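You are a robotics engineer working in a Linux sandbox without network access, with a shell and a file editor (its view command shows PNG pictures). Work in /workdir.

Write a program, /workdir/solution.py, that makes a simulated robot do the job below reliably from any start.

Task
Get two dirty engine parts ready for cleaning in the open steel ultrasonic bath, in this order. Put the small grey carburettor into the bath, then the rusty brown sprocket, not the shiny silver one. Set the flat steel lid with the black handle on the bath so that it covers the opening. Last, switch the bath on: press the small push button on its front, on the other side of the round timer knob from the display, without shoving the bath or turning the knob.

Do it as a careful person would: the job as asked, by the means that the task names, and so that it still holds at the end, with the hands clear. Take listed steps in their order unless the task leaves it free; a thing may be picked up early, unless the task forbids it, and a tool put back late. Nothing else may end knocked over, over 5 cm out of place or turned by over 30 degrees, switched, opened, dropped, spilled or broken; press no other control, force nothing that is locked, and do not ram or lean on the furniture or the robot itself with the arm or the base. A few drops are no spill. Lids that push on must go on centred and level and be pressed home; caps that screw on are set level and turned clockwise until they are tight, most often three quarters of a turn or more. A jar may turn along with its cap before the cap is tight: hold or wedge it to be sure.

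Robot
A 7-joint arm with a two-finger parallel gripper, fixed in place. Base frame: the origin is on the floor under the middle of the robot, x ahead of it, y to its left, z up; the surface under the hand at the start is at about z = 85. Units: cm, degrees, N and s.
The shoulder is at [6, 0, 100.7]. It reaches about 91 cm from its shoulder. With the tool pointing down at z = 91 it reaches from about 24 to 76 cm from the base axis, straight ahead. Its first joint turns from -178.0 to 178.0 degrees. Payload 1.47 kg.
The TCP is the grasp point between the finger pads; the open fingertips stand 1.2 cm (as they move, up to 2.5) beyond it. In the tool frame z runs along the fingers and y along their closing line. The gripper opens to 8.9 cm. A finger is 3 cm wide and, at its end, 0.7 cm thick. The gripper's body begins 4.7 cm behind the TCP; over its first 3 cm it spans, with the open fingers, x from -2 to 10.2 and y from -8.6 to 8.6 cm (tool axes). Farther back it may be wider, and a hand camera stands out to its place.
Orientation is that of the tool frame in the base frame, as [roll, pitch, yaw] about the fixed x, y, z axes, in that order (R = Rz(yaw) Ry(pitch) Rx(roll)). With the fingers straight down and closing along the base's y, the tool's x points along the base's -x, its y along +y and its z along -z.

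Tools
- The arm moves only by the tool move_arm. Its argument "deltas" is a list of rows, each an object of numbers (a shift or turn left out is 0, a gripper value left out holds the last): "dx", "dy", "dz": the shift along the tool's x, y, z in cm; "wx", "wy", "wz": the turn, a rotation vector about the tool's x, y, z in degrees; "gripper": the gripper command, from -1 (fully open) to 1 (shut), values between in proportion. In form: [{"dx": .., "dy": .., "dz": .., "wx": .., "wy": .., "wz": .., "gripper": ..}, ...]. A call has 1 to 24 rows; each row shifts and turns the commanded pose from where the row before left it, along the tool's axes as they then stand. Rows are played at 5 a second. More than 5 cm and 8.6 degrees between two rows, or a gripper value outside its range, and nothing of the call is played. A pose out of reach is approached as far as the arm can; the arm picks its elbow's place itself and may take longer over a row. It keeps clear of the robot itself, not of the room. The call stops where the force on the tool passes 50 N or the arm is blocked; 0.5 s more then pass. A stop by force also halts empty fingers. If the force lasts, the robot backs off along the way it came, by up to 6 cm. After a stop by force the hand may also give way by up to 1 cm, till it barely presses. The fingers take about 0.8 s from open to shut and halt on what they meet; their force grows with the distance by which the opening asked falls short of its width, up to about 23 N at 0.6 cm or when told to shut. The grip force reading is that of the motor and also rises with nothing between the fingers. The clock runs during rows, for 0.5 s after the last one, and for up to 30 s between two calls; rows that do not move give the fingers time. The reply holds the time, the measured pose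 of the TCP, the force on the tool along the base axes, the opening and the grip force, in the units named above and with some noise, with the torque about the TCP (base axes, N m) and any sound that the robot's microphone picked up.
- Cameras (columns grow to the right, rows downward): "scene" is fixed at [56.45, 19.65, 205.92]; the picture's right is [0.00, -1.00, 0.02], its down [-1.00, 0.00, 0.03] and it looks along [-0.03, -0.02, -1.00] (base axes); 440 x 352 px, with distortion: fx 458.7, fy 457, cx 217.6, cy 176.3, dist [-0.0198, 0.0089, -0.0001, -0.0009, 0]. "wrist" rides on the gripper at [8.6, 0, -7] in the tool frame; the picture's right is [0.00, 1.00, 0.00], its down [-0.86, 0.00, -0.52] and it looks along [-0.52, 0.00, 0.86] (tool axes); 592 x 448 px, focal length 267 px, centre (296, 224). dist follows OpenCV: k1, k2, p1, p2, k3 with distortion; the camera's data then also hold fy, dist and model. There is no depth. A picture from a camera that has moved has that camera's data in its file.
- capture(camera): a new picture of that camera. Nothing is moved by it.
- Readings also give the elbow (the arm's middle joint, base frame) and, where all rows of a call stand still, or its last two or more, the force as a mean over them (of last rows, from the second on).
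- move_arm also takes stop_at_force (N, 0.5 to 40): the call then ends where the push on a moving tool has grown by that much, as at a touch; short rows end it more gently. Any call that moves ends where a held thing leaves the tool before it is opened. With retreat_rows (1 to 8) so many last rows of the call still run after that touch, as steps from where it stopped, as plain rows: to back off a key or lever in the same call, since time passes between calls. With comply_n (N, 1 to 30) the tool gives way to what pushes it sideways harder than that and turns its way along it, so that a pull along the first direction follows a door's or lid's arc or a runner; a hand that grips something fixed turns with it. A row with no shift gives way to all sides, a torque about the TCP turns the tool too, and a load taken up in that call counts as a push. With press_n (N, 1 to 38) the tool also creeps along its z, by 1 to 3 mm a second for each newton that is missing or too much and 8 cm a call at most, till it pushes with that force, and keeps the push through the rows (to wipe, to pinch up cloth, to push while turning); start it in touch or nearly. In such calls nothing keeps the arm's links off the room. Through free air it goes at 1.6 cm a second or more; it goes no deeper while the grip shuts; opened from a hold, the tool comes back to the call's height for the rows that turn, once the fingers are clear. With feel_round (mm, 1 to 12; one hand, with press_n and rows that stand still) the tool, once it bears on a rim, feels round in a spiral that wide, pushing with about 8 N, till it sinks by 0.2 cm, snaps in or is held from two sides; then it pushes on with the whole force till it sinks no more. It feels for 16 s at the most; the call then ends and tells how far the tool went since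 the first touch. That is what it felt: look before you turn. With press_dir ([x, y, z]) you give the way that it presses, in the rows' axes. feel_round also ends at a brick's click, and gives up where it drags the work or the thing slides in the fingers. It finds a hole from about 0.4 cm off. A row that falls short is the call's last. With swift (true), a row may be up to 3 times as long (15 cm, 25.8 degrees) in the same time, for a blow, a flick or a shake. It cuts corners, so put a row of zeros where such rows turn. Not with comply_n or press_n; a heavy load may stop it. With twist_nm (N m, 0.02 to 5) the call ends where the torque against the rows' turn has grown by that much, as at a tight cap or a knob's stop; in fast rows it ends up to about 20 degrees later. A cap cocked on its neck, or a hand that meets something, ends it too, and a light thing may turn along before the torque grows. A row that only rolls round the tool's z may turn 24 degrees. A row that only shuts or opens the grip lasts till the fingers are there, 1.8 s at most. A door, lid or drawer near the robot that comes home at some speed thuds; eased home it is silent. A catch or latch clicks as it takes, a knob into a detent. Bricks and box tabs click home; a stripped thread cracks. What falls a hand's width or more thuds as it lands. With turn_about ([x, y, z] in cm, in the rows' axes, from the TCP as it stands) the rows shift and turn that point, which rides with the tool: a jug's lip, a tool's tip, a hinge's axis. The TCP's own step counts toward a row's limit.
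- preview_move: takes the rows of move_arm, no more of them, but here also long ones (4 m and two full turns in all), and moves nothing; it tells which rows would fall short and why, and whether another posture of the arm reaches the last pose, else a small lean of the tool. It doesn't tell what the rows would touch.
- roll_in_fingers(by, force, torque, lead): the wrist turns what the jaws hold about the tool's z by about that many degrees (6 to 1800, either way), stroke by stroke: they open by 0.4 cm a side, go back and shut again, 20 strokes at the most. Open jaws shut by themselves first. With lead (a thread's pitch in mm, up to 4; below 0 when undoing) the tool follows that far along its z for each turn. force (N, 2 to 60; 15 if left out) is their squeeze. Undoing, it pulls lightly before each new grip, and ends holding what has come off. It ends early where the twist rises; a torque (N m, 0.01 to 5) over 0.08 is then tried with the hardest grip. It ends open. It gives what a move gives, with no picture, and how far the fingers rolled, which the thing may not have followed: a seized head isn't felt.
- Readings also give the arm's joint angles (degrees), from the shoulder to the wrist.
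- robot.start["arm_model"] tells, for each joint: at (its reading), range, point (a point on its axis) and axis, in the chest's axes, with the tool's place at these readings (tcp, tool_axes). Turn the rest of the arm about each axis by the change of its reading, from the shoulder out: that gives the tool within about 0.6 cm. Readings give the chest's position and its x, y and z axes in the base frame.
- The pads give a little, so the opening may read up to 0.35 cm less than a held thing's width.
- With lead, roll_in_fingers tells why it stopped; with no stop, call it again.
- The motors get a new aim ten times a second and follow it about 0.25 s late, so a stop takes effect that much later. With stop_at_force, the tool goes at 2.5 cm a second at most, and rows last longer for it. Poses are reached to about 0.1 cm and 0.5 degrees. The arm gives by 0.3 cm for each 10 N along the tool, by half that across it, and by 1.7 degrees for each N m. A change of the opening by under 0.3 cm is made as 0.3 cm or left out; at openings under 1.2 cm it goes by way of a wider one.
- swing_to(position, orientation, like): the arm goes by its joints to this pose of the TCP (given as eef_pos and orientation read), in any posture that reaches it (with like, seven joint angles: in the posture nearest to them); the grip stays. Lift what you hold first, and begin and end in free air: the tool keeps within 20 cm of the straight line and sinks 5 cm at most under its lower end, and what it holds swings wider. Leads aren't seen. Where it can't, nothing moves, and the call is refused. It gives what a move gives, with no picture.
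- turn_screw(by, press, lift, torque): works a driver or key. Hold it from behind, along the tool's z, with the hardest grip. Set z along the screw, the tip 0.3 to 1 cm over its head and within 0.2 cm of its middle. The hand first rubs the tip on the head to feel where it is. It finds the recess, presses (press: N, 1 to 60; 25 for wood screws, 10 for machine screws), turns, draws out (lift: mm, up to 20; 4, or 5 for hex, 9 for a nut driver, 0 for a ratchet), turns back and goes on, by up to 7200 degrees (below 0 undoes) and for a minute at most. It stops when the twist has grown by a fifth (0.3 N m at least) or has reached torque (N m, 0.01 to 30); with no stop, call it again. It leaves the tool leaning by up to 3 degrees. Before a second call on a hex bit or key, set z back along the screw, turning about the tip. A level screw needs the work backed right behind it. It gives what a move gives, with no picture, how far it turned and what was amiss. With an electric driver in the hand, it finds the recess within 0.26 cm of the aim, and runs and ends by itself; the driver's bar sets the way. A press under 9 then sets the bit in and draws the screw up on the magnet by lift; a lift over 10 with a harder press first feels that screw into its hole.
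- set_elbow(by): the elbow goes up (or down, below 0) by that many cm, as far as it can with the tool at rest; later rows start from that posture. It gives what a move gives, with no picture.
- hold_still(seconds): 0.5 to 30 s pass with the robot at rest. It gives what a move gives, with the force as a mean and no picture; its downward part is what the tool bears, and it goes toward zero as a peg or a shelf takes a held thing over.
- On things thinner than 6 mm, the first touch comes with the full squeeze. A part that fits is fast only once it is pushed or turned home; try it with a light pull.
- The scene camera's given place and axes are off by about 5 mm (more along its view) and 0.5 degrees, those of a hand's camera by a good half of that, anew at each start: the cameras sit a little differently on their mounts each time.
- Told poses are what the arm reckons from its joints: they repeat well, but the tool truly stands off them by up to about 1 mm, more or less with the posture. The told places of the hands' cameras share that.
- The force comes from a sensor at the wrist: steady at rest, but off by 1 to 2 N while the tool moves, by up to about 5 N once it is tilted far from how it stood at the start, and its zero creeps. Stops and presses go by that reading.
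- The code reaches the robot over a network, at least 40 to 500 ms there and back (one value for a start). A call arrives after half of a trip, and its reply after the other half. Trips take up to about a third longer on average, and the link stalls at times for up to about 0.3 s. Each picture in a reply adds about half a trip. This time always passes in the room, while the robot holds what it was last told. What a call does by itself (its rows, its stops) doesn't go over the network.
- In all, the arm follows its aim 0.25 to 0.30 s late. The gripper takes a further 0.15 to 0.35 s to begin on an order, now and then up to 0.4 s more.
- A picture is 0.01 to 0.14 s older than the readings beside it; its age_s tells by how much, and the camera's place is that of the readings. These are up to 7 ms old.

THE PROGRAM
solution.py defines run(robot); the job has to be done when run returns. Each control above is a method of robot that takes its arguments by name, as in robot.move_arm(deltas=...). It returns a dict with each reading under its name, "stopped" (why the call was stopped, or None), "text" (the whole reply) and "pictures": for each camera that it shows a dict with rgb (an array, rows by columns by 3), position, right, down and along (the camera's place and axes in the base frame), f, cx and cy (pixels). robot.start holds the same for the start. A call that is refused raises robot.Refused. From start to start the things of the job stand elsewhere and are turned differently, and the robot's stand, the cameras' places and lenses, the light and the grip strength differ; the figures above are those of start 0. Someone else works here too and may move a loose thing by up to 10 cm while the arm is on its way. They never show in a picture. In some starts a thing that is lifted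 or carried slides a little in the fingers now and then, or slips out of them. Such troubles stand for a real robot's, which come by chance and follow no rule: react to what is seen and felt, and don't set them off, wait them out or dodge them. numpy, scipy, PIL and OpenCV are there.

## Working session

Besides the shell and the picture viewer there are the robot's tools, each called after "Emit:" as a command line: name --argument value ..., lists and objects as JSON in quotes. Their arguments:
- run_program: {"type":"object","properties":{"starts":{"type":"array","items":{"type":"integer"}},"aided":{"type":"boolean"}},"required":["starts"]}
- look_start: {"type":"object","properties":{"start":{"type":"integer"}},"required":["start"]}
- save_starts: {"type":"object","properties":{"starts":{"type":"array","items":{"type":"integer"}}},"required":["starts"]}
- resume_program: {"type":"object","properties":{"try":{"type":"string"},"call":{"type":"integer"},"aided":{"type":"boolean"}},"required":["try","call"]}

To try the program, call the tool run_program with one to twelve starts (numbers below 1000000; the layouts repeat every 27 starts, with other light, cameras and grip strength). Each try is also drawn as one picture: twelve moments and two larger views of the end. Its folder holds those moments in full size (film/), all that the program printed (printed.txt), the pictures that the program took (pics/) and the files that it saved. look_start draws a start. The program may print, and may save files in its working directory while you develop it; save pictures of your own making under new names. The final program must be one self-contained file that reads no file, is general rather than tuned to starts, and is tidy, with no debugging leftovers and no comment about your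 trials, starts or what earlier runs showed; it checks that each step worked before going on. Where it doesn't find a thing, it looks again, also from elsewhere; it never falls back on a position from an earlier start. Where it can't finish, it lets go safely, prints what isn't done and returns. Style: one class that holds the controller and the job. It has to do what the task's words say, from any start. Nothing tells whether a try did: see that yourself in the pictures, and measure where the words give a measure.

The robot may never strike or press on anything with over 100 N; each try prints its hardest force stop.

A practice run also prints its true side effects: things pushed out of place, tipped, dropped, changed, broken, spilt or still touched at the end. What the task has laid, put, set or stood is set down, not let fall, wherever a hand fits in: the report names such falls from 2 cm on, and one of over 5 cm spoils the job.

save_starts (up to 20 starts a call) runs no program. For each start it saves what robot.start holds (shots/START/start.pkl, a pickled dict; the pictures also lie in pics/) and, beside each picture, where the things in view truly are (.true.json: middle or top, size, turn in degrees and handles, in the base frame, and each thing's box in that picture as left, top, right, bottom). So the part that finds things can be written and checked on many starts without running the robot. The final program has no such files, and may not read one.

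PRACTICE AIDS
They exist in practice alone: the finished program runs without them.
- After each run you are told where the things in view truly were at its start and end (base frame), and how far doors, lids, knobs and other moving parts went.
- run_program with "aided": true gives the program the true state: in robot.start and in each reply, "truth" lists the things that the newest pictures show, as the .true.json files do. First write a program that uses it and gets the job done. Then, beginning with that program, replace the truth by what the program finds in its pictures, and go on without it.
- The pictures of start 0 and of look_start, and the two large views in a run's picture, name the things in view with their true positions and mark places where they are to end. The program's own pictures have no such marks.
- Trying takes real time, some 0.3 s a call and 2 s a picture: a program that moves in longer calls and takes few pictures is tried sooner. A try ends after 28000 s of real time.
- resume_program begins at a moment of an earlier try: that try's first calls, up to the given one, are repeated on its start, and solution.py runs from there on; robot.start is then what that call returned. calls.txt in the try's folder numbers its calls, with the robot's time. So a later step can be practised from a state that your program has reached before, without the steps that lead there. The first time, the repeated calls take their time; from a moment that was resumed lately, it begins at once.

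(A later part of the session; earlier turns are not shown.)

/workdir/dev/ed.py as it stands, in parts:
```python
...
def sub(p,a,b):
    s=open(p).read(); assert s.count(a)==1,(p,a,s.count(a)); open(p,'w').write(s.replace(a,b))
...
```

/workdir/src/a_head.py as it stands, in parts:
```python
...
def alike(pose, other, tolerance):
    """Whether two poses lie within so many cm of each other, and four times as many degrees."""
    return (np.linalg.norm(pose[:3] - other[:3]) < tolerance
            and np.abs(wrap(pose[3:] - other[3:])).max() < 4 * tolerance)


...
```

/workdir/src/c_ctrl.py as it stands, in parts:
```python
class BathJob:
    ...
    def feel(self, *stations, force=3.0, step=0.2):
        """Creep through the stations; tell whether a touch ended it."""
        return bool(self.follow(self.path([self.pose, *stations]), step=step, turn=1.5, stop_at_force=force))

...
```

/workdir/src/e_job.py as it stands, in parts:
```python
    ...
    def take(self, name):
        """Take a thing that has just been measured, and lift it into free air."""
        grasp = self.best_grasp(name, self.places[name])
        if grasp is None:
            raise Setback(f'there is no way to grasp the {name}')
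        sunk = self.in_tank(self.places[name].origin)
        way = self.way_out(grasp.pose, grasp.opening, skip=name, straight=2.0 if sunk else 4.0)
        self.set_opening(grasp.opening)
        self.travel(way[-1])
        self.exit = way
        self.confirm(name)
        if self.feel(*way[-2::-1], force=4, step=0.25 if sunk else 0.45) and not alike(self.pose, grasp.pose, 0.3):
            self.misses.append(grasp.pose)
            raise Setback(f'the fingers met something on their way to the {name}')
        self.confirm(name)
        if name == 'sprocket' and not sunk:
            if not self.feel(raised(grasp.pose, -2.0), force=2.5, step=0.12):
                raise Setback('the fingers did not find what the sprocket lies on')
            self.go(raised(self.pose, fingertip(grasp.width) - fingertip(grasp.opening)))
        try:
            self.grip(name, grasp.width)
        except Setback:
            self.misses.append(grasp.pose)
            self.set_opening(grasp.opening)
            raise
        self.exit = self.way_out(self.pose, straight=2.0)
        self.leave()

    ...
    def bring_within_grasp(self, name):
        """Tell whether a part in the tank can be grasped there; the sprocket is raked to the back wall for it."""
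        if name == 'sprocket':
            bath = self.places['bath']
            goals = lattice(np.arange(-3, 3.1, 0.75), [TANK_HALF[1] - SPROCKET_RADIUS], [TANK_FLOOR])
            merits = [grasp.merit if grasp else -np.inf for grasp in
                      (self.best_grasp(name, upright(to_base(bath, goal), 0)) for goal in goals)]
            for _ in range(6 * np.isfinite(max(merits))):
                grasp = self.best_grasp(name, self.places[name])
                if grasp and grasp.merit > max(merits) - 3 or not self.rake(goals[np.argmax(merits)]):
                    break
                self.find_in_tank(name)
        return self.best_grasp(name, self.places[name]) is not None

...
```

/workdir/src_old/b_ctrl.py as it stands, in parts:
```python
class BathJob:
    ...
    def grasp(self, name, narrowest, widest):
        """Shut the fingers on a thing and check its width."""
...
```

```bash
cd /workdir; cat src/b_vision.py; cat build.sh; cat dev/resume.sh dev/lg.sh dev/ed.py
```

```text
# ---------------------------------------------------------------- pictures

GRID = np.arange(-96, 96, 0.5)      # the cells of a plan, along x and along y
# For the small parts: the height of the middle, the radius of the core and of a ring round it.
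BLOBS = {'carburettor': (3.85, 2.8, 5.5, 7.5), 'sprocket': (SPROCKET_TOP, 2.6, 3.8, 5.5)}


def undistorted(picture):
    matrix = np.array([[picture['f'], 0, picture['cx'] - 0.5],
                       [0, picture.get('fy', picture['f']), picture['cy'] - 0.5], [0, 0, 1]])
    lens = np.array(picture.get('dist', np.zeros(5)), float)
    rgb = cv2.undistort(np.ascontiguousarray(picture['rgb']), matrix, lens)
    clear = np.zeros(rgb.shape[:2], np.uint8)
    clear[3:-3, 3:-3] = 1
    frame = np.column_stack([picture['right'], picture['down'], picture['along']])
    return View(rgb, clear, Place(np.array(picture['position'], float), frame), matrix)


def remounted(view, error):
    """The view of a camera that stands off its told place by an error along its own axes."""
    return view._replace(eye=Place(to_base(view.eye, error), view.eye.frame))


def project(view, points):
    own = to_own(view.eye, points) @ view.matrix.T
    return own[..., :2] / np.maximum(own[..., 2:], 0.1)


def sample(image, pixels):
    pixels = np.asarray(pixels, np.float32)
    return cv2.remap(image, pixels[..., 0], pixels[..., 1], cv2.INTER_LINEAR)


def silhouette(view, place, parts):
    mask = np.zeros(view.clear.shape, np.uint8)
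    for part in parts:
        pixels = project(view, to_base(place, part))
        cv2.fillConvexPoly(mask, cv2.convexHull((8 * pixels).astype(np.int32)), 1, shift=3)
    return mask


def without(view, place, parts):
    """A view with some parts masked out."""
    return view._replace(clear=view.clear & ~silhouette(view, place, parts))


def closeup(view, point, half=7.0, size=112):
    """A square cut-out round a point of the room."""
    pixel = project(view, point)
    scale = size / 2 / half / scale_at(view, point)
    warp = np.array([[scale, 0, size / 2 - scale * pixel[0]], [0, scale, size / 2 - scale * pixel[1]], [0, 0, 1]])
    rgb, clear = (cv2.warpAffine(image, warp[:2], (size, size)) for image in (view.rgb, view.clear))
    return View(rgb, clear, view.eye, warp @ view.matrix)


def plan(view, image, z):
    """An image redrawn as a plan of the level z, and where that level is in sight."""
    points = np.dstack([*np.meshgrid(GRID, GRID), np.full((len(GRID), len(GRID)), z)])
    pixels = project(view, points)
    return sample(image, pixels), sample(view.clear, pixels) * (to_own(view.eye, points)[..., 2] > 1)


def peaks(score, least):
    """The local maxima of a plan, as (row, column)."""
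    return np.argwhere((score >= cv2.dilate(score, np.ones((15, 15)))) & (score > least))


def ramp(value, low, high):
    return np.clip((value - low) / (high - low), 0, 1).astype(np.float32)


def steeliness(view):
    """A grey picture in which steel is brighter than the yellow bench."""
    return cv2.GaussianBlur(view.rgb.astype(np.float32) @ np.float32([0.15, 0.15, 0.7]), (0, 0), 0.8)


def yellow(view):
    red, green, blue = np.moveaxis(view.rgb.astype(np.float32), 2, 0)
    return (blue < 0.65 * green) & (red > 0.9 * green) & (red < 1.5 * green) & (view.clear > 0)


def likeness(name, view):
    """How much each pixel has the colour of a small part, from 0 to 1, judged against the bench's.

    Where no bench shows, as in the tank, whatever is dark counts.
    """
    colours = cv2.GaussianBlur(view.rgb.astype(np.float32), (0, 0), 0.7) + 10
    red, green, blue = np.moveaxis(colours, 2, 0)
    bench = yellow(view)
    if bench.mean() < 0.005:
        return ramp(green / np.median(green[view.clear > 0]), 0.85, 0.6)
    ground = np.median(colours[bench], axis=0)
    if name == 'sprocket':
        slope = np.log(ground[0] / ground[1]) / max(0.4, np.log(ground[1] / ground[2]))
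        rust = np.log(red / green) - slope * np.abs(np.log(green / blue))
        return ramp(rust, 0.1, 0.25) * ramp(green / red, 0.35, 0.45)
    top = colours.max(2)
    return (ramp(top / ground[0], 0.95, 0.65) * ramp(blue / top, 0.45, 0.65)
            * ramp(red / top, 0.65, 0.8) * ramp(green / top, 0.68, 0.8))


def spot_blobs(name, view, level):
    """Where a small part may lie on a level, as (score, place): its colour within, the bench round it."""
    height, core, near, far = BLOBS[name]
    layers = np.dstack([likeness(name, view), yellow(view), np.log(view.rgb.max(2) + 10.0)])
    layers, seen = plan(view, cv2.GaussianBlur(layers.astype(np.float32), (0, 0), 0.6), level + height)
    like, bench, brightness = cv2.split(layers)
    if name == 'carburettor':      # unlike a shadow it has sharp contrasts, glints among them
        like *= ramp(cv2.morphologyEx(brightness, cv2.MORPH_GRADIENT, np.ones((5, 5))), 0.2, 0.4)
    like = cv2.morphologyEx(like, cv2.MORPH_CLOSE, np.ones((5, 5)))

    def mean(image, region, needed):
        kernel = np.float32(region / region.sum())
        cover = cv2.filter2D(np.float32(seen), -1, kernel)
        return cv2.filter2D(image * seen, -1, kernel) / np.where(cover > needed, cover, np.nan)

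    radius = np.hypot(*np.mgrid[-16:17, -16:17]) / 2
    ring = (radius >= near) & (radius <= far)
    score = (mean(like, radius <= core, 0.6) - 1.5 * mean(like, ring, 0.1)) * (1 + mean(bench, ring, 0.1)) / 2
    score = np.nan_to_num(score).astype(np.float32)
    return [(score[row, column], rested(name, upright([GRID[column], GRID[row], 0], 0), level))
            for row, column in peaks(score, 0.15)]


def spot_outlines(view, outlines, level):
    """Where a thing may stand on a level, as (score, place), by how well all its outlines show."""
    yaws = np.arange(0, 180, 4)
    scores = np.ones((len(yaws), len(GRID), len(GRID)), np.float32)
    for outline in outlines:
        grey, seen = plan(view, steeliness(view), level + outline[0, 0, 2])
        slopes = np.array(np.gradient(cv2.GaussianBlur(grey, (0, 0), 0.8)))[::-1]
        slopes *= cv2.erode(seen, np.ones((7, 7))) / (np.linalg.norm(slopes, axis=0) + 6)
        for yaw, score in zip(yaws, scores):
            pieces = outline @ spin(yaw).T
            lefts = np.cross([0, 0, 1], pieces[:, 1] - pieces[:, 0])
            lefts /= np.linalg.norm(lefts, axis=1, keepdims=True) * len(pieces)
            columns, rows = np.round(2 * pieces.mean(1)[:, :2] + 34).astype(int).T
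            kernels = np.zeros((69, 69, 3), np.float32)
            np.add.at(kernels, (rows, columns), lefts)
            shown = sum(cv2.filter2D(slopes[axis], -1, kernels[..., axis].copy()) for axis in (0, 1))
            score *= np.maximum(shown, 0) ** (1 / len(outlines))
    best = scores.max(0)
    return [(best[row, column], upright([GRID[column], GRID[row], level], yaws[scores[:, row, column].argmax()]))
            for row, column in peaks(best, 0.25)]


def find_edges(view, pieces, reach):
    """Near each piece in sight, the strongest step up in brightness toward its left.

    Gives the numbers of the pieces that have one, with the steps' pixels and normals.
    """
    ends = project(view, pieces)
    normals = np.diff(ends, axis=1)[:, 0, ::-1] * [1, -1]
    normals /= np.linalg.norm(normals, axis=1, keepdims=True) + 1e-9
    lines = ends.mean(1)[:, None] + np.arange(-reach, reach + 0.01, 0.25)[:, None] * normals[:, None]
    grey = steeliness(view)
    steps = sample(grey, lines + normals[:, None]) - sample(grey, lines - normals[:, None])
    found = np.flatnonzero((steps.max(1) > 8) & (sample(view.clear, lines).min(1) > 0))
    return found, lines[found, steps.argmax(1)[found]], normals[found]


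def misses(view, pieces, edges):
    """By how many pixels the pieces miss the edges found for them."""
    found, pixels, normals = edges
    return np.sum((project(view, pieces[found].mean(1)) - pixels) * normals, axis=1)


def fit_edges(scenery, count, scale):
    """Fit `count` numbers so that the (view, pieces) pairs made of them meet the pictures' edges."""
    change = np.zeros(count)
    for reach in np.maximum(2.0, scale * np.array([2.0, 1.2, 0.6, 0.3])):
        found = [find_edges(*pair, reach) for pair in scenery(change)]

        def errors(trial):
            return np.concatenate([misses(*pair, edges) for pair, edges in zip(scenery(trial), found)] + [trial / 3])

        change = least_squares(errors, change, loss='cauchy', f_scale=reach / 3).x
    return change


def scale_at(view, point):
    """Pixels for each cm, at a point of the room."""
    return view.matrix[0, 0] / to_own(view.eye, point)[2]


def edge_share(view, place, outline, tolerance=0.15):
    """The share of an outline's pieces in sight that lie on an edge of the picture."""
    pieces = to_base(place, outline)
    reach = max(1.0, tolerance * scale_at(view, pieces.mean((0, 1))))
    met = np.abs(misses(view, pieces, find_edges(view, pieces, 2.5 * reach))) < reach
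    return met.sum() / max(sample(view.clear, project(view, pieces)).min(1).sum(), len(pieces) / 4)


def cut_out(name, view, point):
    """A close-up of a small part, and the mask that tells it from its surroundings."""
    cut = closeup(view, point)
    like = likeness(name, view)
    like = closeup(view._replace(rgb=like), point).rgb
    size = len(like)
    radius = np.hypot(*(np.mgrid[:size, :size] - size / 2 + 0.5)) / size * 14
    outside = (radius > 6) | (cut.clear == 0)
    guess = (like > 0.5) & (radius < BLOBS[name][2]) | (radius < 1.4)
    labels = np.where(outside, cv2.GC_BGD, np.where(guess, cv2.GC_PR_FGD, cv2.GC_PR_BGD)).astype(np.uint8)
    if np.count_nonzero(labels & 1) < 50 or cut.clear.mean() < 0.15:
        return cut, np.zeros_like(labels)
    rgb = np.where(cut.clear[..., None], cut.rgb, np.median(cut.rgb[~guess & (cut.clear > 0)], axis=0))
    cv2.grabCut(rgb.astype(np.uint8), labels, None, None, None, 3, cv2.GC_INIT_WITH_MASK)
    mask = cv2.morphologyEx(labels & 1, cv2.MORPH_OPEN, np.ones((3, 3)))
    shapes = cv2.findContours(mask, cv2.RETR_EXTERNAL, cv2.CHAIN_APPROX_SIMPLE)[0]
    shapes = [shape for shape in shapes if cv2.contourArea(shape) > 0.15 * mask.sum()]
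    mask = cv2.drawContours(np.zeros_like(mask), shapes, -1, 1, cv2.FILLED)
    return cut, cv2.dilate(mask, cv2.getStructuringElement(cv2.MORPH_CROSS, (3, 3))) & cut.clear


def overlap(name, place, cuts):
    """How well a part at a place fills the masks of its close-ups, from 0 to 1."""
    drawn = np.array([silhouette(cut, place, CORNERS[name]) & cut.clear for cut, _ in cuts])
    masks = np.array([mask for _, mask in cuts])
    return np.count_nonzero(drawn & masks) / max(np.count_nonzero(drawn | masks), 1)


def fit_masks(name, place, cuts, level, free, sizes=(1, 0.5, 0.25, 0.12)):
    """Shift and turn a part on a level, along the free ones of its six ways, to the best overlap."""
    moves = np.diag([0.6, 0.6, 0.6, 12, 12, 12])[free]
    best = overlap(name, place, cuts)
    for size in sizes:
        former = -1
        while best > former:
            former = best
            for move in np.vstack([moves, -moves]):
                trial = rested(name, nudged(place, size * move), level)
                score = overlap(name, trial, cuts)
                if score > best:
                    best, place = score, trial
    return best, place


def fit_carburettor(guess, cuts, level):
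    """The carburettor's best place, as (overlap, place): standing, unless it clearly lies at rest."""
    name = 'carburettor'
    middle = to_base(fit_masks(name, guess, cuts, level, [0, 1], [1])[1], BULK)

    def at_rest(place):
        return to_base(place, BULK)[2] < level + 4.0

    def best_of(frames, count, free):
        places = filter(at_rest, (rested(name, Place(middle - frame @ BULK, frame), level) for frame in frames))
        places = sorted(places, key=lambda place: -overlap(name, place, cuts))[:count]
        rough = sorted((fit_masks(name, place, cuts, level, free, [1]) for place in places), key=lambda fit: -fit[0])
        fine = [fit_masks(name, place, cuts, level, free) for _, place in rough[:1 + count // 6]]
        return max(fine, key=lambda fit: fit[0] * at_rest(fit[1]))

    standing = best_of([spin(yaw) for yaw in range(0, 360, 15)], 6, [0, 1, 5])
    if standing[0] > 0.9:
        return standing
    lying = best_of(Rotation.random(4000, random_state=0).as_matrix(), 72, [0, 1, 3, 4, 5])
    return lying if lying[0] > standing[0] + 0.04 / len(cuts) + 0.01 and tilt_of(lying[1]) > 35 else standing


def fit_bath(view, bath, fingers=None):
    """Fit the bath to its rim. With the fingers' edges given, also the camera's mounting error."""
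    def state(change):
        return nudged(bath, np.r_[change[:2], 0, 0, 0, change[2]]), change[3:] * (fingers is not None)

    def scenery(change):
        place, error = state(change)
        seen = remounted(view, error)
        pairs = [(seen, to_base(place, RIM_EDGES))]
        return pairs if fingers is None else pairs + [(seen._replace(clear=np.ones_like(view.clear)), fingers)]

    return state(fit_edges(scenery, 6, scale_at(view, to_base(bath, [0, 0, RIM]))))


def fit_lid(view, lid, free):
    """Fit the lid to its plate and its handle, along the free ones of its six ways to move."""
    pieces = np.vstack([PLATE_EDGES, HANDLE_EDGES])

    def place(change):
        return nudged(lid, change @ np.eye(6)[free])

    return place(fit_edges(lambda change: [(view, to_base(place(change), pieces))],
                           len(free), scale_at(view, lid.origin) / 2))


def news_in_tank(view, former, bath):
    """The tank's opening alone, divided by an earlier view from the same pose: only what is new is dark."""
    ratio = (view.rgb + 8.0) / (cv2.blur(former.rgb, (3, 3)) + 8.0)
    opening = silhouette(view, bath, [rectangle(np.subtract(TANK_HALF, 0.15), RIM)]) & view.clear
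    ratio /= np.median(ratio[opening > 0], axis=0)
    return view._replace(rgb=np.clip(200 * ratio, 0, 220).astype(np.uint8), clear=opening)


def panel_picture(view, bath, depth):
    """A plane before the bath's front, seen head-on: its colours, and the own x and z of its pixels."""
    x, z = np.meshgrid(np.arange(-12.5, 12.5, 0.1), np.arange(1.4, 6, 0.1))
    pixels = project(view, to_base(bath, np.dstack([x, np.full_like(x, -RIM_HALF[1] - depth), z])))
    rgb = sample(view.rgb, pixels).astype(np.float32)
    rgb[sample(view.clear, pixels) == 0] = np.median(rgb, axis=(0, 1))
    return rgb, x, z


def find_button(view, bath):
    """The button's middle in the bath's frame: beyond the dark knob, away from the green display."""
    rgb, x, _ = panel_picture(view, bath, 0)
    digits = rgb[..., 1] > 1.5 * np.maximum(rgb[..., 0], 0.8 * rgb[..., 2]) + 20
    if digits.sum() < 50:
        return None
    display = np.median(x[digits])
    rgb, x, _ = panel_picture(view, bath, 0.75)
    dark = np.float32((rgb.max(2) < 0.55 * np.median(rgb.max(2))) & (np.abs(x - display) > 5.5))
    disc = np.float32(np.hypot(*np.mgrid[-16:17, -16:17]) <= 16)
    cover = cv2.filter2D(dark, -1, disc / disc.sum(), borderType=cv2.BORDER_CONSTANT)
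    if cover.max() < 0.45:
        return None
    knob = x[cover > 0.95 * cover.max()].mean()
    return np.array([knob + KNOB_TO_BUTTON * np.sign(knob - display), -RIM_HALF[1] - 0.4, BUTTON_HEIGHT])


def lamp_is_lit(view, bath, button):
    """Whether the pilot lamp over the button shines, far brighter in green than the panel round it."""
    rgb, x, z = panel_picture(view, bath, 0)
    green = rgb[..., 1][(np.abs(x - button[0]) < 1.2) & (np.abs(z - button[2] - 1.5) < 0.6)]
    return green.max() > np.median(green) + 0.45 * (255 - np.median(green)) + 5


cd /workdir; cat src/a_head.py src/b_vision.py src/c_ctrl.py src/d_eyes.py src/e_job.py > solution.py
if [ "$1" = final ]; then sed -i '/# DEV$/d' solution.py; fi
# dev/resume.sh STATE_PKL LOOKOUT_PKL 'python body using job'   -> solution.py with a resume harness
cd /workdir; sh build.sh
cat >> solution.py <<EOF


def run(robot):
    import pickle
    first = pickle.load(open('/workdir/shots/0/start.pkl', 'rb'))
    for key in ('chest position', 'arm_model'):
        robot.start.setdefault(key, first[key])
    job = BathJob(robot)
    state = pickle.load(open('/workdir/runs/$1', 'rb'))[3]
    job.mount, job.places = state['mount'], {k: Place(*v) for k, v in state['places'].items()}
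    pic, pose, opening, _ = pickle.load(open('/workdir/runs/$2', 'rb'))
    job.lookout = pose, without(remounted(undistorted(pic), job.mount), tool_place(pose), hand_parts(opening))
    $3
EOF
# condensed log: dev/lg.sh RUNFOLDER
grep -v -E '^(play|opening|swing|spot)' runs/$1/log.txt | sed 's/np.float64//g; s/array//g' | cut -c1-${2:-170}
H,V,C,D,J=['/workdir/src/'+n for n in ('a_head.py','b_vision.py','c_ctrl.py','d_eyes.py','e_job.py')]
def sub(p,a,b):
    s=open(p).read(); assert s.count(a)==1,(p,a,s.count(a)); open(p,'w').write(s.replace(a,b))
def between(p,a,b,new):
    s=open(p).read(); i=s.index(a); j=s.index(b,i); open(p,'w').write(s[:i]+new+s[j:])
```

Emit:
resume_program --try "027_start7" --call 70

```text
start 7: the program ran to its end; ended at 263 s after 58 calls; force stops 0; side effects: old sprocket was dropped, not set down; worn drive sprocket was let fall 13 cm into its place; picture: runs/028_start7/film.png
truly, at the start (base frame, cm): carburettor middle [53.6, -1.9, 89.3], turned 14.0 degrees; ultrasonic bath middle [77.2, 6.0, 94.0], turned -90.0 degrees; worn drive sprocket middle [47.1, 9.5, 85.3], turned -63.0 degrees; bath lid middle [51.2, 34.6, 86.6], turned -60.0 degrees
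truly, at the end (base frame, cm): ultrasonic bath middle [77.2, 6.0, 94.0], turned -90.0 degrees; bath lid middle [51.2, 34.6, 86.6], turned -60.0 degrees; ultrasonic bath plug middle [93.8, 27.0, 99.0], turned -90.0 degrees; ultrasonic bath cord middle [87.6, 24.8, 88.9]; sponge middle [73.9, -19.0, 86.6]; parts bin middle [85.5, -23.5, 91.2], turned 0.0 degrees; nut middle [87.0, -21.5, 85.8], turned -67.0 degrees; nut middle [84.0, -24.0, 85.8], turned -44.0 degrees; 10 mm socket middle [78.5, 36.5, 86.3], turned 80.0 degrees; nut middle [87.5, -27.0, 85.8], turned -21.0 degrees; nut middle [83.5, -28.5, 85.8], turned 2.0 degrees; 17 mm socket middle [72.2, 38.5, 86.3], turned -161.0 degrees; microfibre cloth middle [57.8, -24.0, 85.3], its own corners [[46.4, -12.2, 85.3], [45.9, -34.6, 85.3], [68.5, -35.3, 85.5], [69.0, -12.9, 85.4]], 100% lying open; new drive sprocket middle [87.0, 39.0, 85.3], turned -90.0 degrees; 14 mm socket middle [79.5, 41.5, 86.3], turned 148.0 degrees
18 1.0 1.06 [0.1, 0.0, 0.5] [0.0, 0.0, 0.01] [0.63]
18 0.6 0.57 [0.0, -0.3, 1.1] [0.04, 0.01, 0.01] [0.53]
18 0.3 0.34 [-0.1, -0.2, 1.3] [0.03, 0.0, 0.01] [0.44]
18 0.15 0.09 [0.0, -0.3, 1.2] [0.05, 0.0, 0.02] [0.24]
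18 0 0.11 [-0.2, 0.2, 1.2] [-0.03, -0.02, 0.0] [0.3]
18 -0.15 -0.14 [-0.1, 0.1, 1.9] [0.0, 0.01, 0.01] [0.02]
18 -0.3 -0.21 [-0.3, -0.3, 2.5] [0.05, -0.07, 0.01] [0.03]
18 -0.45 -0.24 [2.4, -0.1, 4.7] [0.07, 0.1, -0.02] [0.04]
20 1.0 1.01 [0.1, 0.0, 0.6] [0.0, 0.0, 0.02] [0.41]
20 0.6 0.6 [-0.1, 0.0, 0.8] [0.01, -0.02, 0.0] [0.37]
20 0.3 0.34 [0.1, -0.1, 1.3] [0.01, 0.02, 0.02] [0.2]
20 0.15 0.17 [-0.1, 0.1, 1.3] [0.0, -0.01, 0.0] [0.16]
20 0 -0.02 [0.2, 0.0, 1.6] [0.02, 0.06, 0.01] [0.16]
20 -0.15 -0.18 [0.3, -0.1, 1.6] [0.03, 0.05, 0.02] [0.19]
20 -0.3 -0.28 [0.2, 0.1, 1.8] [-0.01, 0.05, 0.01] [0.11]
20 -0.45 -0.4 [0.5, 0.1, 2.2] [0.01, 0.06, 0.02] [0.03]
17 1.0 1.02 [0.1, -0.2, 0.6] [0.03, 0.0, 0.01] [0.37]
17 0.6 0.57 [0.2, -0.2, 0.7] [0.04, 0.02, 0.01] [0.4]
17 0.3 0.32 [0.2, -0.2, 1.3] [0.03, 0.04, 0.02] [0.24]
17 0.15 0.21 [0.0, -0.2, 1.1] [0.03, -0.01, 0.01] [0.05]
17 0 -0.09 [0.2, 0.0, 1.5] [0.01, 0.05, 0.0] [0.1]
17 -0.15 -0.06 [0.2, -0.1, 1.4] [0.0, 0.03, 0.01] [0.12]
17 -0.3 -0.26 [0.4, -0.2, 2.2] [0.04, 0.03, 0.01] [0.02]
17 -0.45 -0.25 [0.3, 0.4, 4.0] [-0.05, -0.06, 0.04] [0.04]
```

```bash
cd /workdir
cd dev; python - <<'E'
from ed import *
sub(J,"if self.feel(*way[-2::-1], force=4, step=0.25 if sunk else 0.45) and not alike(self.pose, grasp.pose, 0.3):",
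"pace = dict(force=6, step=0.25) if sunk else dict(force=4, step=0.45)      # the water buoys the hand up\n        if self.feel(*way[-2::-1], **pace) and not alike(self.pose, grasp.pose, 0.3):")
sub(J,"grasp.merit > max(merits) - 3 or","grasp.merit > max(merits) - 1.2 or")
E
cd ..; sh dev/resume.sh 024_start7/p11_look_from_check_bath.pkl 024_start7/p07_look_from_close_in.pkl "print(job.attempt(job.load,'sprocket',tries=2))"
```

```text
(no output)
```

Emit:
resume_program --try "024_start7" --call 39

```text
start 7: the program ran to its end; ended at 176 s after 26 calls; force stops 0; side effects: old sprocket was dropped, not set down; worn drive sprocket was let fall 13 cm into its place; picture: runs/029_start7/film.png
truly, at the start (base frame, cm): carburettor middle [53.6, -1.9, 89.3], turned 14.0 degrees; ultrasonic bath middle [77.2, 6.0, 94.0], turned -90.0 degrees; worn drive sprocket middle [47.1, 9.5, 85.3], turned -63.0 degrees; bath lid middle [51.2, 34.6, 86.6], turned -60.0 degrees
truly, at the end (base frame, cm): ultrasonic bath middle [77.2, 6.0, 94.0], turned -90.0 degrees; bath lid middle [51.2, 34.6, 86.6], turned -60.0 degrees; ultrasonic bath plug middle [93.8, 27.0, 99.0], turned -90.0 degrees; ultrasonic bath cord middle [87.6, 24.8, 88.9]; sponge middle [73.9, -19.0, 86.6]; nut middle [83.5, -19.0, 85.8], turned -90.0 degrees; parts bin middle [85.5, -23.5, 91.2], turned 0.0 degrees; 10 mm socket middle [78.5, 36.5, 86.3], turned 80.0 degrees; nut middle [87.0, -21.5, 85.8], turned -67.0 degrees
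None
```

```bash
cd /workdir; cut -c1-220 runs/029_start7/log.txt | sed 's/np.float64//g; s/array//g' | grep -v '^grasp sprocket None'; cat runs/029_start7/printed.txt; cat runs/029_start7/calls.txt | tail -30 | cut -c1-150
```

```text
pic 1 look_from_check_bath
tank sprocket [(0.49, [78.0, 6.5, 91.0])]
IN TANK sprocket 0.85 [77.85  6.35 91.  ] [-0.29  0.76  6.  ] 0.0
grasp sprocket Grasp(merit=(1.803818670775025), pose=([80.47,  8.25, 93.58, -7.96, 17.  ,  0.  ]), width=6.1, opening=7.3999999999999995) 1.8
grasp sprocket Grasp(merit=(3.7822485767706753), pose=([80.22,  6.07, 93.58,  4.04, 17.  ,  0.  ]), width=6.1, opening=7.3999999999999995) 3.78
grasp sprocket Grasp(merit=(3.7616583290884082), pose=([80.22,  5.31, 93.58,  0.04, 17.  ,  0.  ]), width=6.1, opening=7.3999999999999995) 3.76
grasp sprocket Grasp(merit=(3.84429707559931), pose=([80.22,  4.57, 93.58,  4.04, 17.  ,  0.  ]), width=6.1, opening=7.3999999999999995) 3.84
grasp sprocket Grasp(merit=(3.804703106393812), pose=([80.22,  3.81, 93.58,  0.04, 17.  ,  0.  ]), width=6.1, opening=7.3999999999999995) 3.8
rake [-0.29  0.76  6.6 ] [1.5  2.95 6.  ] [ 1.  -0.1  0. ] [1.79 2.19 0.  ] [78.72  5.35 94.31  0.04 13.    0.  ] 0.12
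opening 0.0 0.0 14.6 [0.1, 0.0, -0.4] [ 70.93   5.55 117.46   4.8   19.6    0.2 ]
play [ 77.72   5.35 108.81   0.04  22.     0.  ] -> [ 77.78   5.36 108.91   0.    21.8   -0.1 ] [0.0, 0.0, -0.2] 0.0 [ 1. 36.  6. 54. -6. 68.  7.]   106.8
play [ 78.53   5.35 101.86   0.04  16.     0.  ] -> [ 78.55   5.33 101.81  -0.1   16.3    0.  ] [-0.3, -0.1, -0.1] 0.0 [ 2. 43.  6. 52. -6. 69.  7.]   110.7
play [78.72  5.35 95.31  0.04 13.    0.  ] -> [78.69  5.32 95.38 -0.1  12.8   0.  ] [-0.1, -0.2, 0.5] 0.0 [ 1. 47.  6. 55. -6. 66.  7.]   114.4
play [78.72  5.35 93.51  0.04 13.    0.  ] -> [78.72  5.37 94.57  0.4  12.8   0.  ] [1.1, -0.3, 0.4] 0.0 [ 1. 47.  6. 56. -6. 65.  6.] stopped in row 9: the force on the tool changed by as much a  116.8
play [80.91  3.58 94.57  0.4  12.8   0.  ] -> [80.99  3.7  94.21  0.4  13.3   0.2 ] [-1.3, 1.0, 4.9] 0.0 [ 1. 55.  6. 42. -6. 70.  4.]   120.0
play [ 77.91   3.56 109.31   0.04  22.     0.  ] -> [ 77.95   3.53 108.79  -0.1   21.5   -0.1 ] [0.0, -0.1, -0.8] 0.0 [ 0. 37.  6. 53. -5. 69.  5.]   123.5
play [ 70.97   5.53 117.49   4.6   19.7    0.3 ] -> [ 70.9    5.44 117.43   4.4   20.2    0.4 ] [0.4, -0.1, -0.7] 0.0 [-0. 24.  8. 58. -3. 78.  2.]   125.4
opening 8.9 8.88 0.0 [0.0, 0.1, -0.6] [ 70.91   5.44 117.4    4.4   20.1    0.4 ]
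pic 2 look_from_check_bath
tank sprocket [(0.49, [80.0, 5.0, 91.0])]
IN TANK sprocket 0.86 [79.85  5.   91.  ] [1.06 2.75 6.  ] 0.0
grasp sprocket Grasp(merit=(3.6186554464407434), pose=([79.99,  5.  , 93.59,  0.04, 18.  ,  0.  ]), width=6.1, opening=7.3999999999999995) 3.62
grasp sprocket Grasp(merit=(3.6186554464407434), pose=([79.99,  5.  , 93.59,  0.04, 18.  ,  0.  ]), width=6.1, opening=7.3999999999999995) 3.62
grasp sprocket Grasp(merit=(3.6186554464407434), pose=([79.99,  5.  , 93.59,  0.04, 18.  ,  0.  ]), width=6.1, opening=7.3999999999999995) 3.62
opening 7.4 7.4 0.1 [0.1, 0.1, -0.6] [ 70.91   5.44 117.4    4.4   20.1    0.4 ]
play [ 76.99   4.5  109.09   0.04  21.    -2.5 ] -> [ 76.97   4.51 109.14   0.3   21.1   -2.4 ] [0.1, -0.1, -0.5] 7.4 [ 2. 35.  5. 56. -8. 69.  7.]   131.5
play [ 77.27   4.5  103.73   0.04  15.    -2.5 ] -> [ 77.2    4.49 103.7   -0.1   15.    -2.6 ] [0.3, 0.0, -0.3] 7.4 [ 2. 41.  5. 52. -7. 73.  7.]   136.6
play [79.    4.5  98.56  0.04 15.   -2.5 ] -> [78.88  4.49 98.42 -0.1  15.   -2.6 ] [0.1, -0.1, -0.3] 7.4 [ 2. 45.  4. 54. -8. 67.  8.]   141.7
play [79.99  5.   93.59  0.04 18.    0.  ] -> [79.93  5.05 93.66  0.4  17.7  -0.2 ] [0.2, 0.2, 2.0] 7.4 [ 1. 45.  5. 63. -6. 55.  7.]   146.6
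opening 4.7 5.92 19.1 [-0.1, 0.0, 1.1] [79.99  5.03 93.59  0.4  17.6  -0.2 ]
play [ 76.99   5.03 109.09   0.4   20.6   -0.2 ] -> [ 76.85   4.95 108.98   0.3   20.8    0.1 ] [0.0, 0.0, -1.4] 5.92 [ 1. 34.  6. 56. -5. 69.  6.]   151.4
play [ 77.49   5.03 103.36   0.4   15.14  -0.2 ] -> [ 77.48   5.02 103.37   0.4   14.9   -0.4 ] [-0.1, 0.1, -1.1] 5.92 [ 2. 42.  5. 51. -5. 73.  6.]   156.9
play [79.21  5.03 97.93  0.4  14.6  -0.2 ] -> [79.3   5.07 97.82  0.4  14.9  -0.4 ] [-0.1, -0.2, -0.9] 5.92 [ 2. 46.  5. 52. -6. 67.  6.]   162.2
play [79.99  5.03 92.59  0.4  17.6  -0.2 ] -> [80.02  4.99 93.64  0.3  17.5   0.2 ] [-0.1, -0.1, 0.8] 5.92 [ 1. 46.  5. 62. -6. 56.  6.] stopped in row 21: the force on the tool changed by as much   167.0
opening 6.92 6.96 0.2 [-0.1, 0.1, 1.5] [80.03  4.96 93.71  0.3  17.5   0.2 ]
play [ 78.53   4.46 108.71   0.3   23.5   -2.3 ] -> [ 78.46   4.55 108.61   0.1   23.6   -2.3 ] [0.0, -0.1, -0.3] 6.96 [ 3. 36.  4. 56. -7. 65.  7.]   171.9
play [ 70.97   5.53 117.49   4.6   19.7    0.3 ] -> [ 70.96   5.56 117.57   4.7   19.8   -0.1 ] [0.2, 0.1, -0.6] 6.96 [ 1. 25.  6. 56. -3. 79.  2.]   173.8
opening 8.9 8.83 0.1 [0.1, -0.2, -0.5] [ 70.98   5.56 117.53   4.7   19.8   -0.1 ]
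pic 3 look_from_check_bath
tank sprocket [(0.49, [80.0, 5.0, 91.0])]
IN TANK sprocket 0.85 [79.85  5.   91.  ] [1.06 2.76 6.  ] 0.0
None
36 91.1 s move_arm
37 97.0 s move_arm
38 98.9 s move_arm
39 100.4 s move_arm
40 100.6 s capture
41 104.9 s move_arm
42 106.8 s move_arm
43 110.7 s move_arm
44 114.4 s move_arm
45 116.8 s move_arm
46 120.0 s move_arm
47 123.5 s move_arm
48 125.4 s move_arm
49 127.3 s move_arm
50 127.4 s capture
51 129.6 s move_arm
52 131.5 s move_arm
53 136.6 s move_arm
54 141.7 s move_arm
55 146.6 s move_arm
56 147.9 s move_arm
57 151.4 s move_arm
58 156.9 s move_arm
59 162.2 s move_arm
60 167.0 s move_arm
61 168.3 s move_arm
62 171.9 s move_arm
63 173.8 s move_arm
64 175.3 s move_arm
65 175.4 s capture
```

```bash
cd /workdir; ls runs | tr '\n' ' '; echo; cut -c1-200 runs/023_start2/log.txt | sed 's/np.float64//g; s/array//g' | grep -v -E '^(spot|swing)' | sed -n 14,75p; ls runs/029_start7 runs/023_start2
```

```text
002_start1 004_start0 005_start0 006_start0 007_start0 008_start11 009_start0 010_start11 010_start14 010_start20 010_start21 011_start1 011_start2 011_start3 011_start4 011_start5 011_start6 012_start1 013_start6 014_start10 014_start12 014_start13 014_start15 014_start16 014_start17 014_start6 014_start7 014_start8 014_start9 015_start10 016_start1 020_start8 021_start8 022_start8 023_start0 023_start2 024_start1 024_start10 024_start11 024_start3 024_start4 024_start5 024_start6 024_start7 024_start8 024_start9 025_start1 025_start10 025_start4 025_start7 025_start8 025_start9 026_start7 027_start7 028_start7 029_start7 
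part carburettor 0.84 [ 35.3  -37.78  88.85] 0.0
FOUND carburettor [ 35.3  -37.78  88.85] 30.0 0.0
grasp carburettor Grasp(merit=(6.348069489135726), pose=([ 35.14, -37.87,  92.1 ,  29.74,  12.  ,   0.  ]), width=(2.7859385013580322), opening=(4.685938501358033)) 
opening 4.69 4.69 0.0 [0.1, 0.2, 0.0] [  34.02  -39.52  105.71 -122.2    -0.      0.1 ]
play [ 34.42 -38.28  97.51  29.74  12.     0.  ] -> [ 34.38 -38.33  97.43  29.7   11.8    0.1 ] [0.6, -0.5, 0.0] 4.69 [-10.   1. -50. 115.  14.  64. -95.]   43.7
pic 5 confirm_take
confirm carburettor 0.84
play [ 35.14 -37.87  92.1   29.74  12.     0.  ] -> [ 35.14 -37.83  92.07  29.7   11.8    0.1 ] [-0.4, 0.2, 0.8] 4.69 [-10.   6. -48. 120.  20.  57. -99.]   47.5
pic 6 confirm_take
confirm carburettor 0.79
opening 1.39 3.47 19.4 [1.4, -1.5, 2.3] [ 35.16 -37.86  92.16  29.7   11.9    0.  ]
play [ 34.8  -38.06  98.62  29.7   11.9    0.  ] -> [ 34.79 -38.04  98.6   29.7   11.9    0.1 ] [-0.2, 0.0, -2.6] 2.58 [-10.   0. -48. 114.  13.  66. -94.]   51.6
SETBACK the carburettor slipped out of the fingers
play [ 58.5  -42.62 117.43 -39.2   19.8    0.4 ] -> [ 58.4  -42.71 117.53 -39.3   20.     0.4 ] [-0.6, 1.2, -2.4] 2.58 [-20.  40. -50.  39.  36.  90. -11.]   55.1
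opening 8.9 8.87 0.1 [-0.5, 0.6, 0.3] [ 58.39 -42.64 117.46 -39.3   20.1    0.4 ]
pic 7 look_from_check_bath
tank carburettor [(0.49, [63.0, -47.0, 94.8])]
IN TANK carburettor 0.91 [ 63.86 -48.07  94.44] [-0.37  1.92  9.44] 128.15
grasp carburettor Grasp(merit=(-1.3104339329439103), pose=([ 62.89, -47.61,  97.71, -57.29,  18.  ,   8.  ]), width=(4.603572845458984), opening=(6.503572845458985))
grasp carburettor Grasp(merit=(-1.3104339329439103), pose=([ 62.89, -47.61,  97.71, -57.29,  18.  ,   8.  ]), width=(4.603572845458984), opening=(6.503572845458985))
opening 6.5 6.49 0.1 [-0.3, 0.5, 0.3] [ 58.39 -42.64 117.46 -39.3   20.1    0.4 ]
play [ 60.89 -47.11 109.21 -57.29  21.     8.  ] -> [ 60.9  -47.13 109.23 -57.1   20.6    7.8 ] [-0.5, 0.4, 0.5] 6.49 [-19.  45. -49.  49.  40.  76.   1.]   62.9
play [ 62.34 -47.56 103.35 -57.29  18.     8.  ] -> [ 62.37 -47.57 103.38 -57.7   18.3    8.4 ] [-0.3, 0.2, 0.0] 6.49 [-19.  50. -50.  51.  44.  73.   0.]   66.5
play [ 62.89 -47.61  97.71 -57.29  18.     8.  ] -> [ 62.86 -47.55  97.58 -57.    17.8    7.9 ] [-0.1, 0.4, 0.7] 6.49 [-16.  51. -48.  58.  44.  66.  -2.]   69.8
opening 3.2 4.73 20.0 [0.7, 0.3, 1.4] [ 62.88 -47.57  97.73 -57.    17.8    7.9 ]
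play [ 60.38 -46.07 108.73 -57.    17.8    7.9 ] -> [ 60.36 -46.03 108.67 -57.1   17.8    7.8 ] [-0.3, 0.5, -3.1] 4.73 [-19.  44. -49.  50.  39.  78.   2.]   74.2
berth [ 65.07 -43.05  98.24 -33.29  16.5    8.  ] [-4.76 -0.79 13.24] (([-8.31, -3.61,  6.5 ]), ([-2.36,  3.61, 13.77])) [0.5  1.03 1.92 2.04 2.18 2.18 2.17 2.17] [2.62 2.31 1.81 1.65 2.39 1
play [ 64.57 -43.05 108.24 -33.29  22.5    8.  ] -> [ 64.58 -43.01 108.18 -33.1   22.4    7.9 ] [-0.5, 0.5, -2.5] 4.73 [-19.  45. -45.  49.  45.  76. -21.]   78.2
play [ 64.57 -43.05 102.24 -33.29  16.5    8.  ] -> [ 64.58 -43.15 102.28 -33.4   16.6    8.1 ] [-0.2, 0.3, -2.3] 4.73 [-21.  50. -43.  48.  44.  78. -20.]   81.5
play [ 65.07 -43.05  99.58 -33.29  16.5    8.  ] -> [ 65.12 -42.98  99.55 -33.4   16.6    8.1 ] [0.0, 0.2, -1.1] 4.73 [-19.  50. -42.  52.  44.  74. -21.]   86.2
play [ 65.07 -43.05  96.94 -33.29  16.5    8.  ] -> [ 65.09 -43.11  97.65 -33.4   16.6    8.1 ] [0.2, 0.1, 0.6] 4.73 [-18.  50. -42.  56.  45.  71. -23.] stopped in row 16: the force on the tool chang
down [ 0.02 -0.06 -0.09 -0.11  0.1   0.1 ]
opening 5.73 5.68 0.1 [0.1, 0.1, 0.5] [ 65.09 -43.11  97.66 -33.4   16.6    8.1 ]
play [ 63.59 -42.11 108.16 -33.4   19.6    8.1 ] -> [ 63.56 -42.11 108.17 -33.4   19.5    8.1 ] [-0.2, 0.3, 0.3] 5.68 [-20.  43. -42.  50.  41.  79. -19.]   94.5
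play [ 58.5  -42.62 117.43 -39.2   19.8    0.4 ] -> [ 58.52 -42.57 117.31 -39.1   19.8    0.2 ] [0.0, 0.7, -0.3] 5.68 [-20.  40. -47.  40.  33.  89. -10.]   96.5
opening 8.9 8.87 0.0 [0.0, 0.6, -0.2] [ 58.49 -42.6  117.42 -39.    19.8    0.2 ]
pic 8 look_from_check_bath
tank carburettor [(0.49, [65.0, -42.5, 94.8])]
IN TANK carburettor 0.9 [ 65.88 -43.2   94.57] [-5.19 -0.08  9.57] 134.01
play [ 57.47 -42.93 117.51 -39.83  20.     0.  ] -> [ 57.49 -42.91 117.51 -40.    20.2    0.  ] [-0.4, 0.3, 0.1] 8.87 [-18.  37. -48.  45.  32.  86. -11.]   102.0
pic 9 look_from_close_in
bath 1.0 [ 0.05 -0.01 -0.  ]
FOUND bath [ 62.22 -46.98  85.  ] -135.3 0.0
tank sprocket []
play [ 30.65 -24.65 104.52 -45.    20.     0.  ] -> [ 30.57 -24.63 104.51 -44.7   20.1    0.2 ] [-0.3, 0.4, -0.1] 8.87 [  0. -52. -32. 144. -35.  66.  29.]   106.9
pic 10 look_from_close_in
part sprocket 0.93 [ 32.   -28.15  85.  ] 0.0
FOUND sprocket [ 32.   -28.15  85.  ] 0.0 0.0
grasp sprocket Grasp(merit=(2.0999999999999996), pose=([ 32.58, -28.77,  87.51, -47.27,   0.  ,   0.  ]), width=6.1, opening=7.8) 11.1
opening 7.8 7.75 0.0 [-0.2, 0.4, -0.2] [ 30.59 -24.65 104.51 -44.7   20.     0.2 ]
play [ 32.58 -28.77  93.01 -47.27   0.     0.  ] -> [ 32.54 -28.9   93.11 -47.5   -0.1   -0.3 ] [0.3, 0.3, 0.1] 7.79 [ 15. -24. -58. 135. -23.  60.  19.]   111.2
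pic 11 confirm_take
confirm sprocket 0.9
play [ 32.58 -28.77  87.51 -47.27   0.     0.  ] -> [ 32.5  -28.78  87.49 -47.1   -0.     0.2 ] [-0.1, -0.4, -0.2] 7.75 [ 20. -18. -66. 141. -21.  49.  16.]   115.2
pic 12 confirm_take
confirm sprocket 0.85
play [ 32.58 -28.77  85.51 -47.27   0.     0.  ] -> [ 32.57 -28.73  86.6  -47.1   -0.     0.2 ] [0.4, 0.3, 0.2] 7.79 [ 21. -16. -68. 141. -20.  47.  15.] stopped in row 9: the force on the tool change
play [ 32.57 -28.73  87.05 -47.1    0.     0.2 ] -> [ 32.6  -28.72  87.13 -47.1    0.1    0.3 ] [0.3, 0.4, -0.4] 7.79 [ 20. -17. -67. 141. -21.  48.  16.]   120.1
opening 4.7 5.92 19.6 [0.0, 0.0, 0.1] [ 32.59 -28.73  87.14 -47.1   -0.     0.2 ]
play [ 32.58 -28.73  93.64 -47.1    0.     0.2 ] -> [ 32.59 -28.7   93.62 -47.2    0.1   -0.2 ] [-0.1, 0.4, -1.2] 5.92 [ 14. -24. -56. 135. -23.  61.  19.]   124.0
berth [ 62.2  -49.47  94.57 -45.3   13.5    8.  ] [1.77 1.75 9.57] (([-1.49, -1.53,  6.5 ]), ([4.53, 4.41, 8.13])) [0.15 0.36 0.58 0.69 1.44 1.79 2.14 2.86 2.69 2.36 3.05] [1.07 0.82 0.98 0.
play [ 58.7  -47.97 109.07 -45.3   19.5    3.  ] -> [ 58.63 -48.1  109.01 -45.6   19.5    3.3 ] [-0.5, 0.5, -0.9] 5.92 [-20.  45. -51.  49.  40.  79. -12.]   130.3
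runs/023_start2:
calls.txt
film
film.png
log.txt
p01_look_from_close_in.pkl
p02_look_from_close_in.pkl
p03_look_from_measure_part.pkl
p04_look_from_measure_part.pkl
p05_confirm_take.pkl
p06_confirm_take.pkl
p07_look_from_check_bath.pkl
p08_look_from_check_bath.pkl
p09_look_from_close_in.pkl
p10_look_from_close_in.pkl
p11_confirm_take.pkl
p12_confirm_take.pkl
p13_look_from_check_bath.pkl
p14_look_from_close_in.pkl
p15_confirm_take.pkl
p16_confirm_take.pkl
p17_look_from_check_bath.pkl
p18_look_from_switch_on.pkl
p19_switch_on_attempt.pkl
p20_switch_on_attempt.pkl
pics
printed.txt
solution.py

runs/029_start7:
calls.txt
film
film.png
log.txt
p01_look_from_check_bath.pkl
p02_look_from_check_bath.pkl
p03_look_from_check_bath.pkl
pics
printed.txt
solution.py
```

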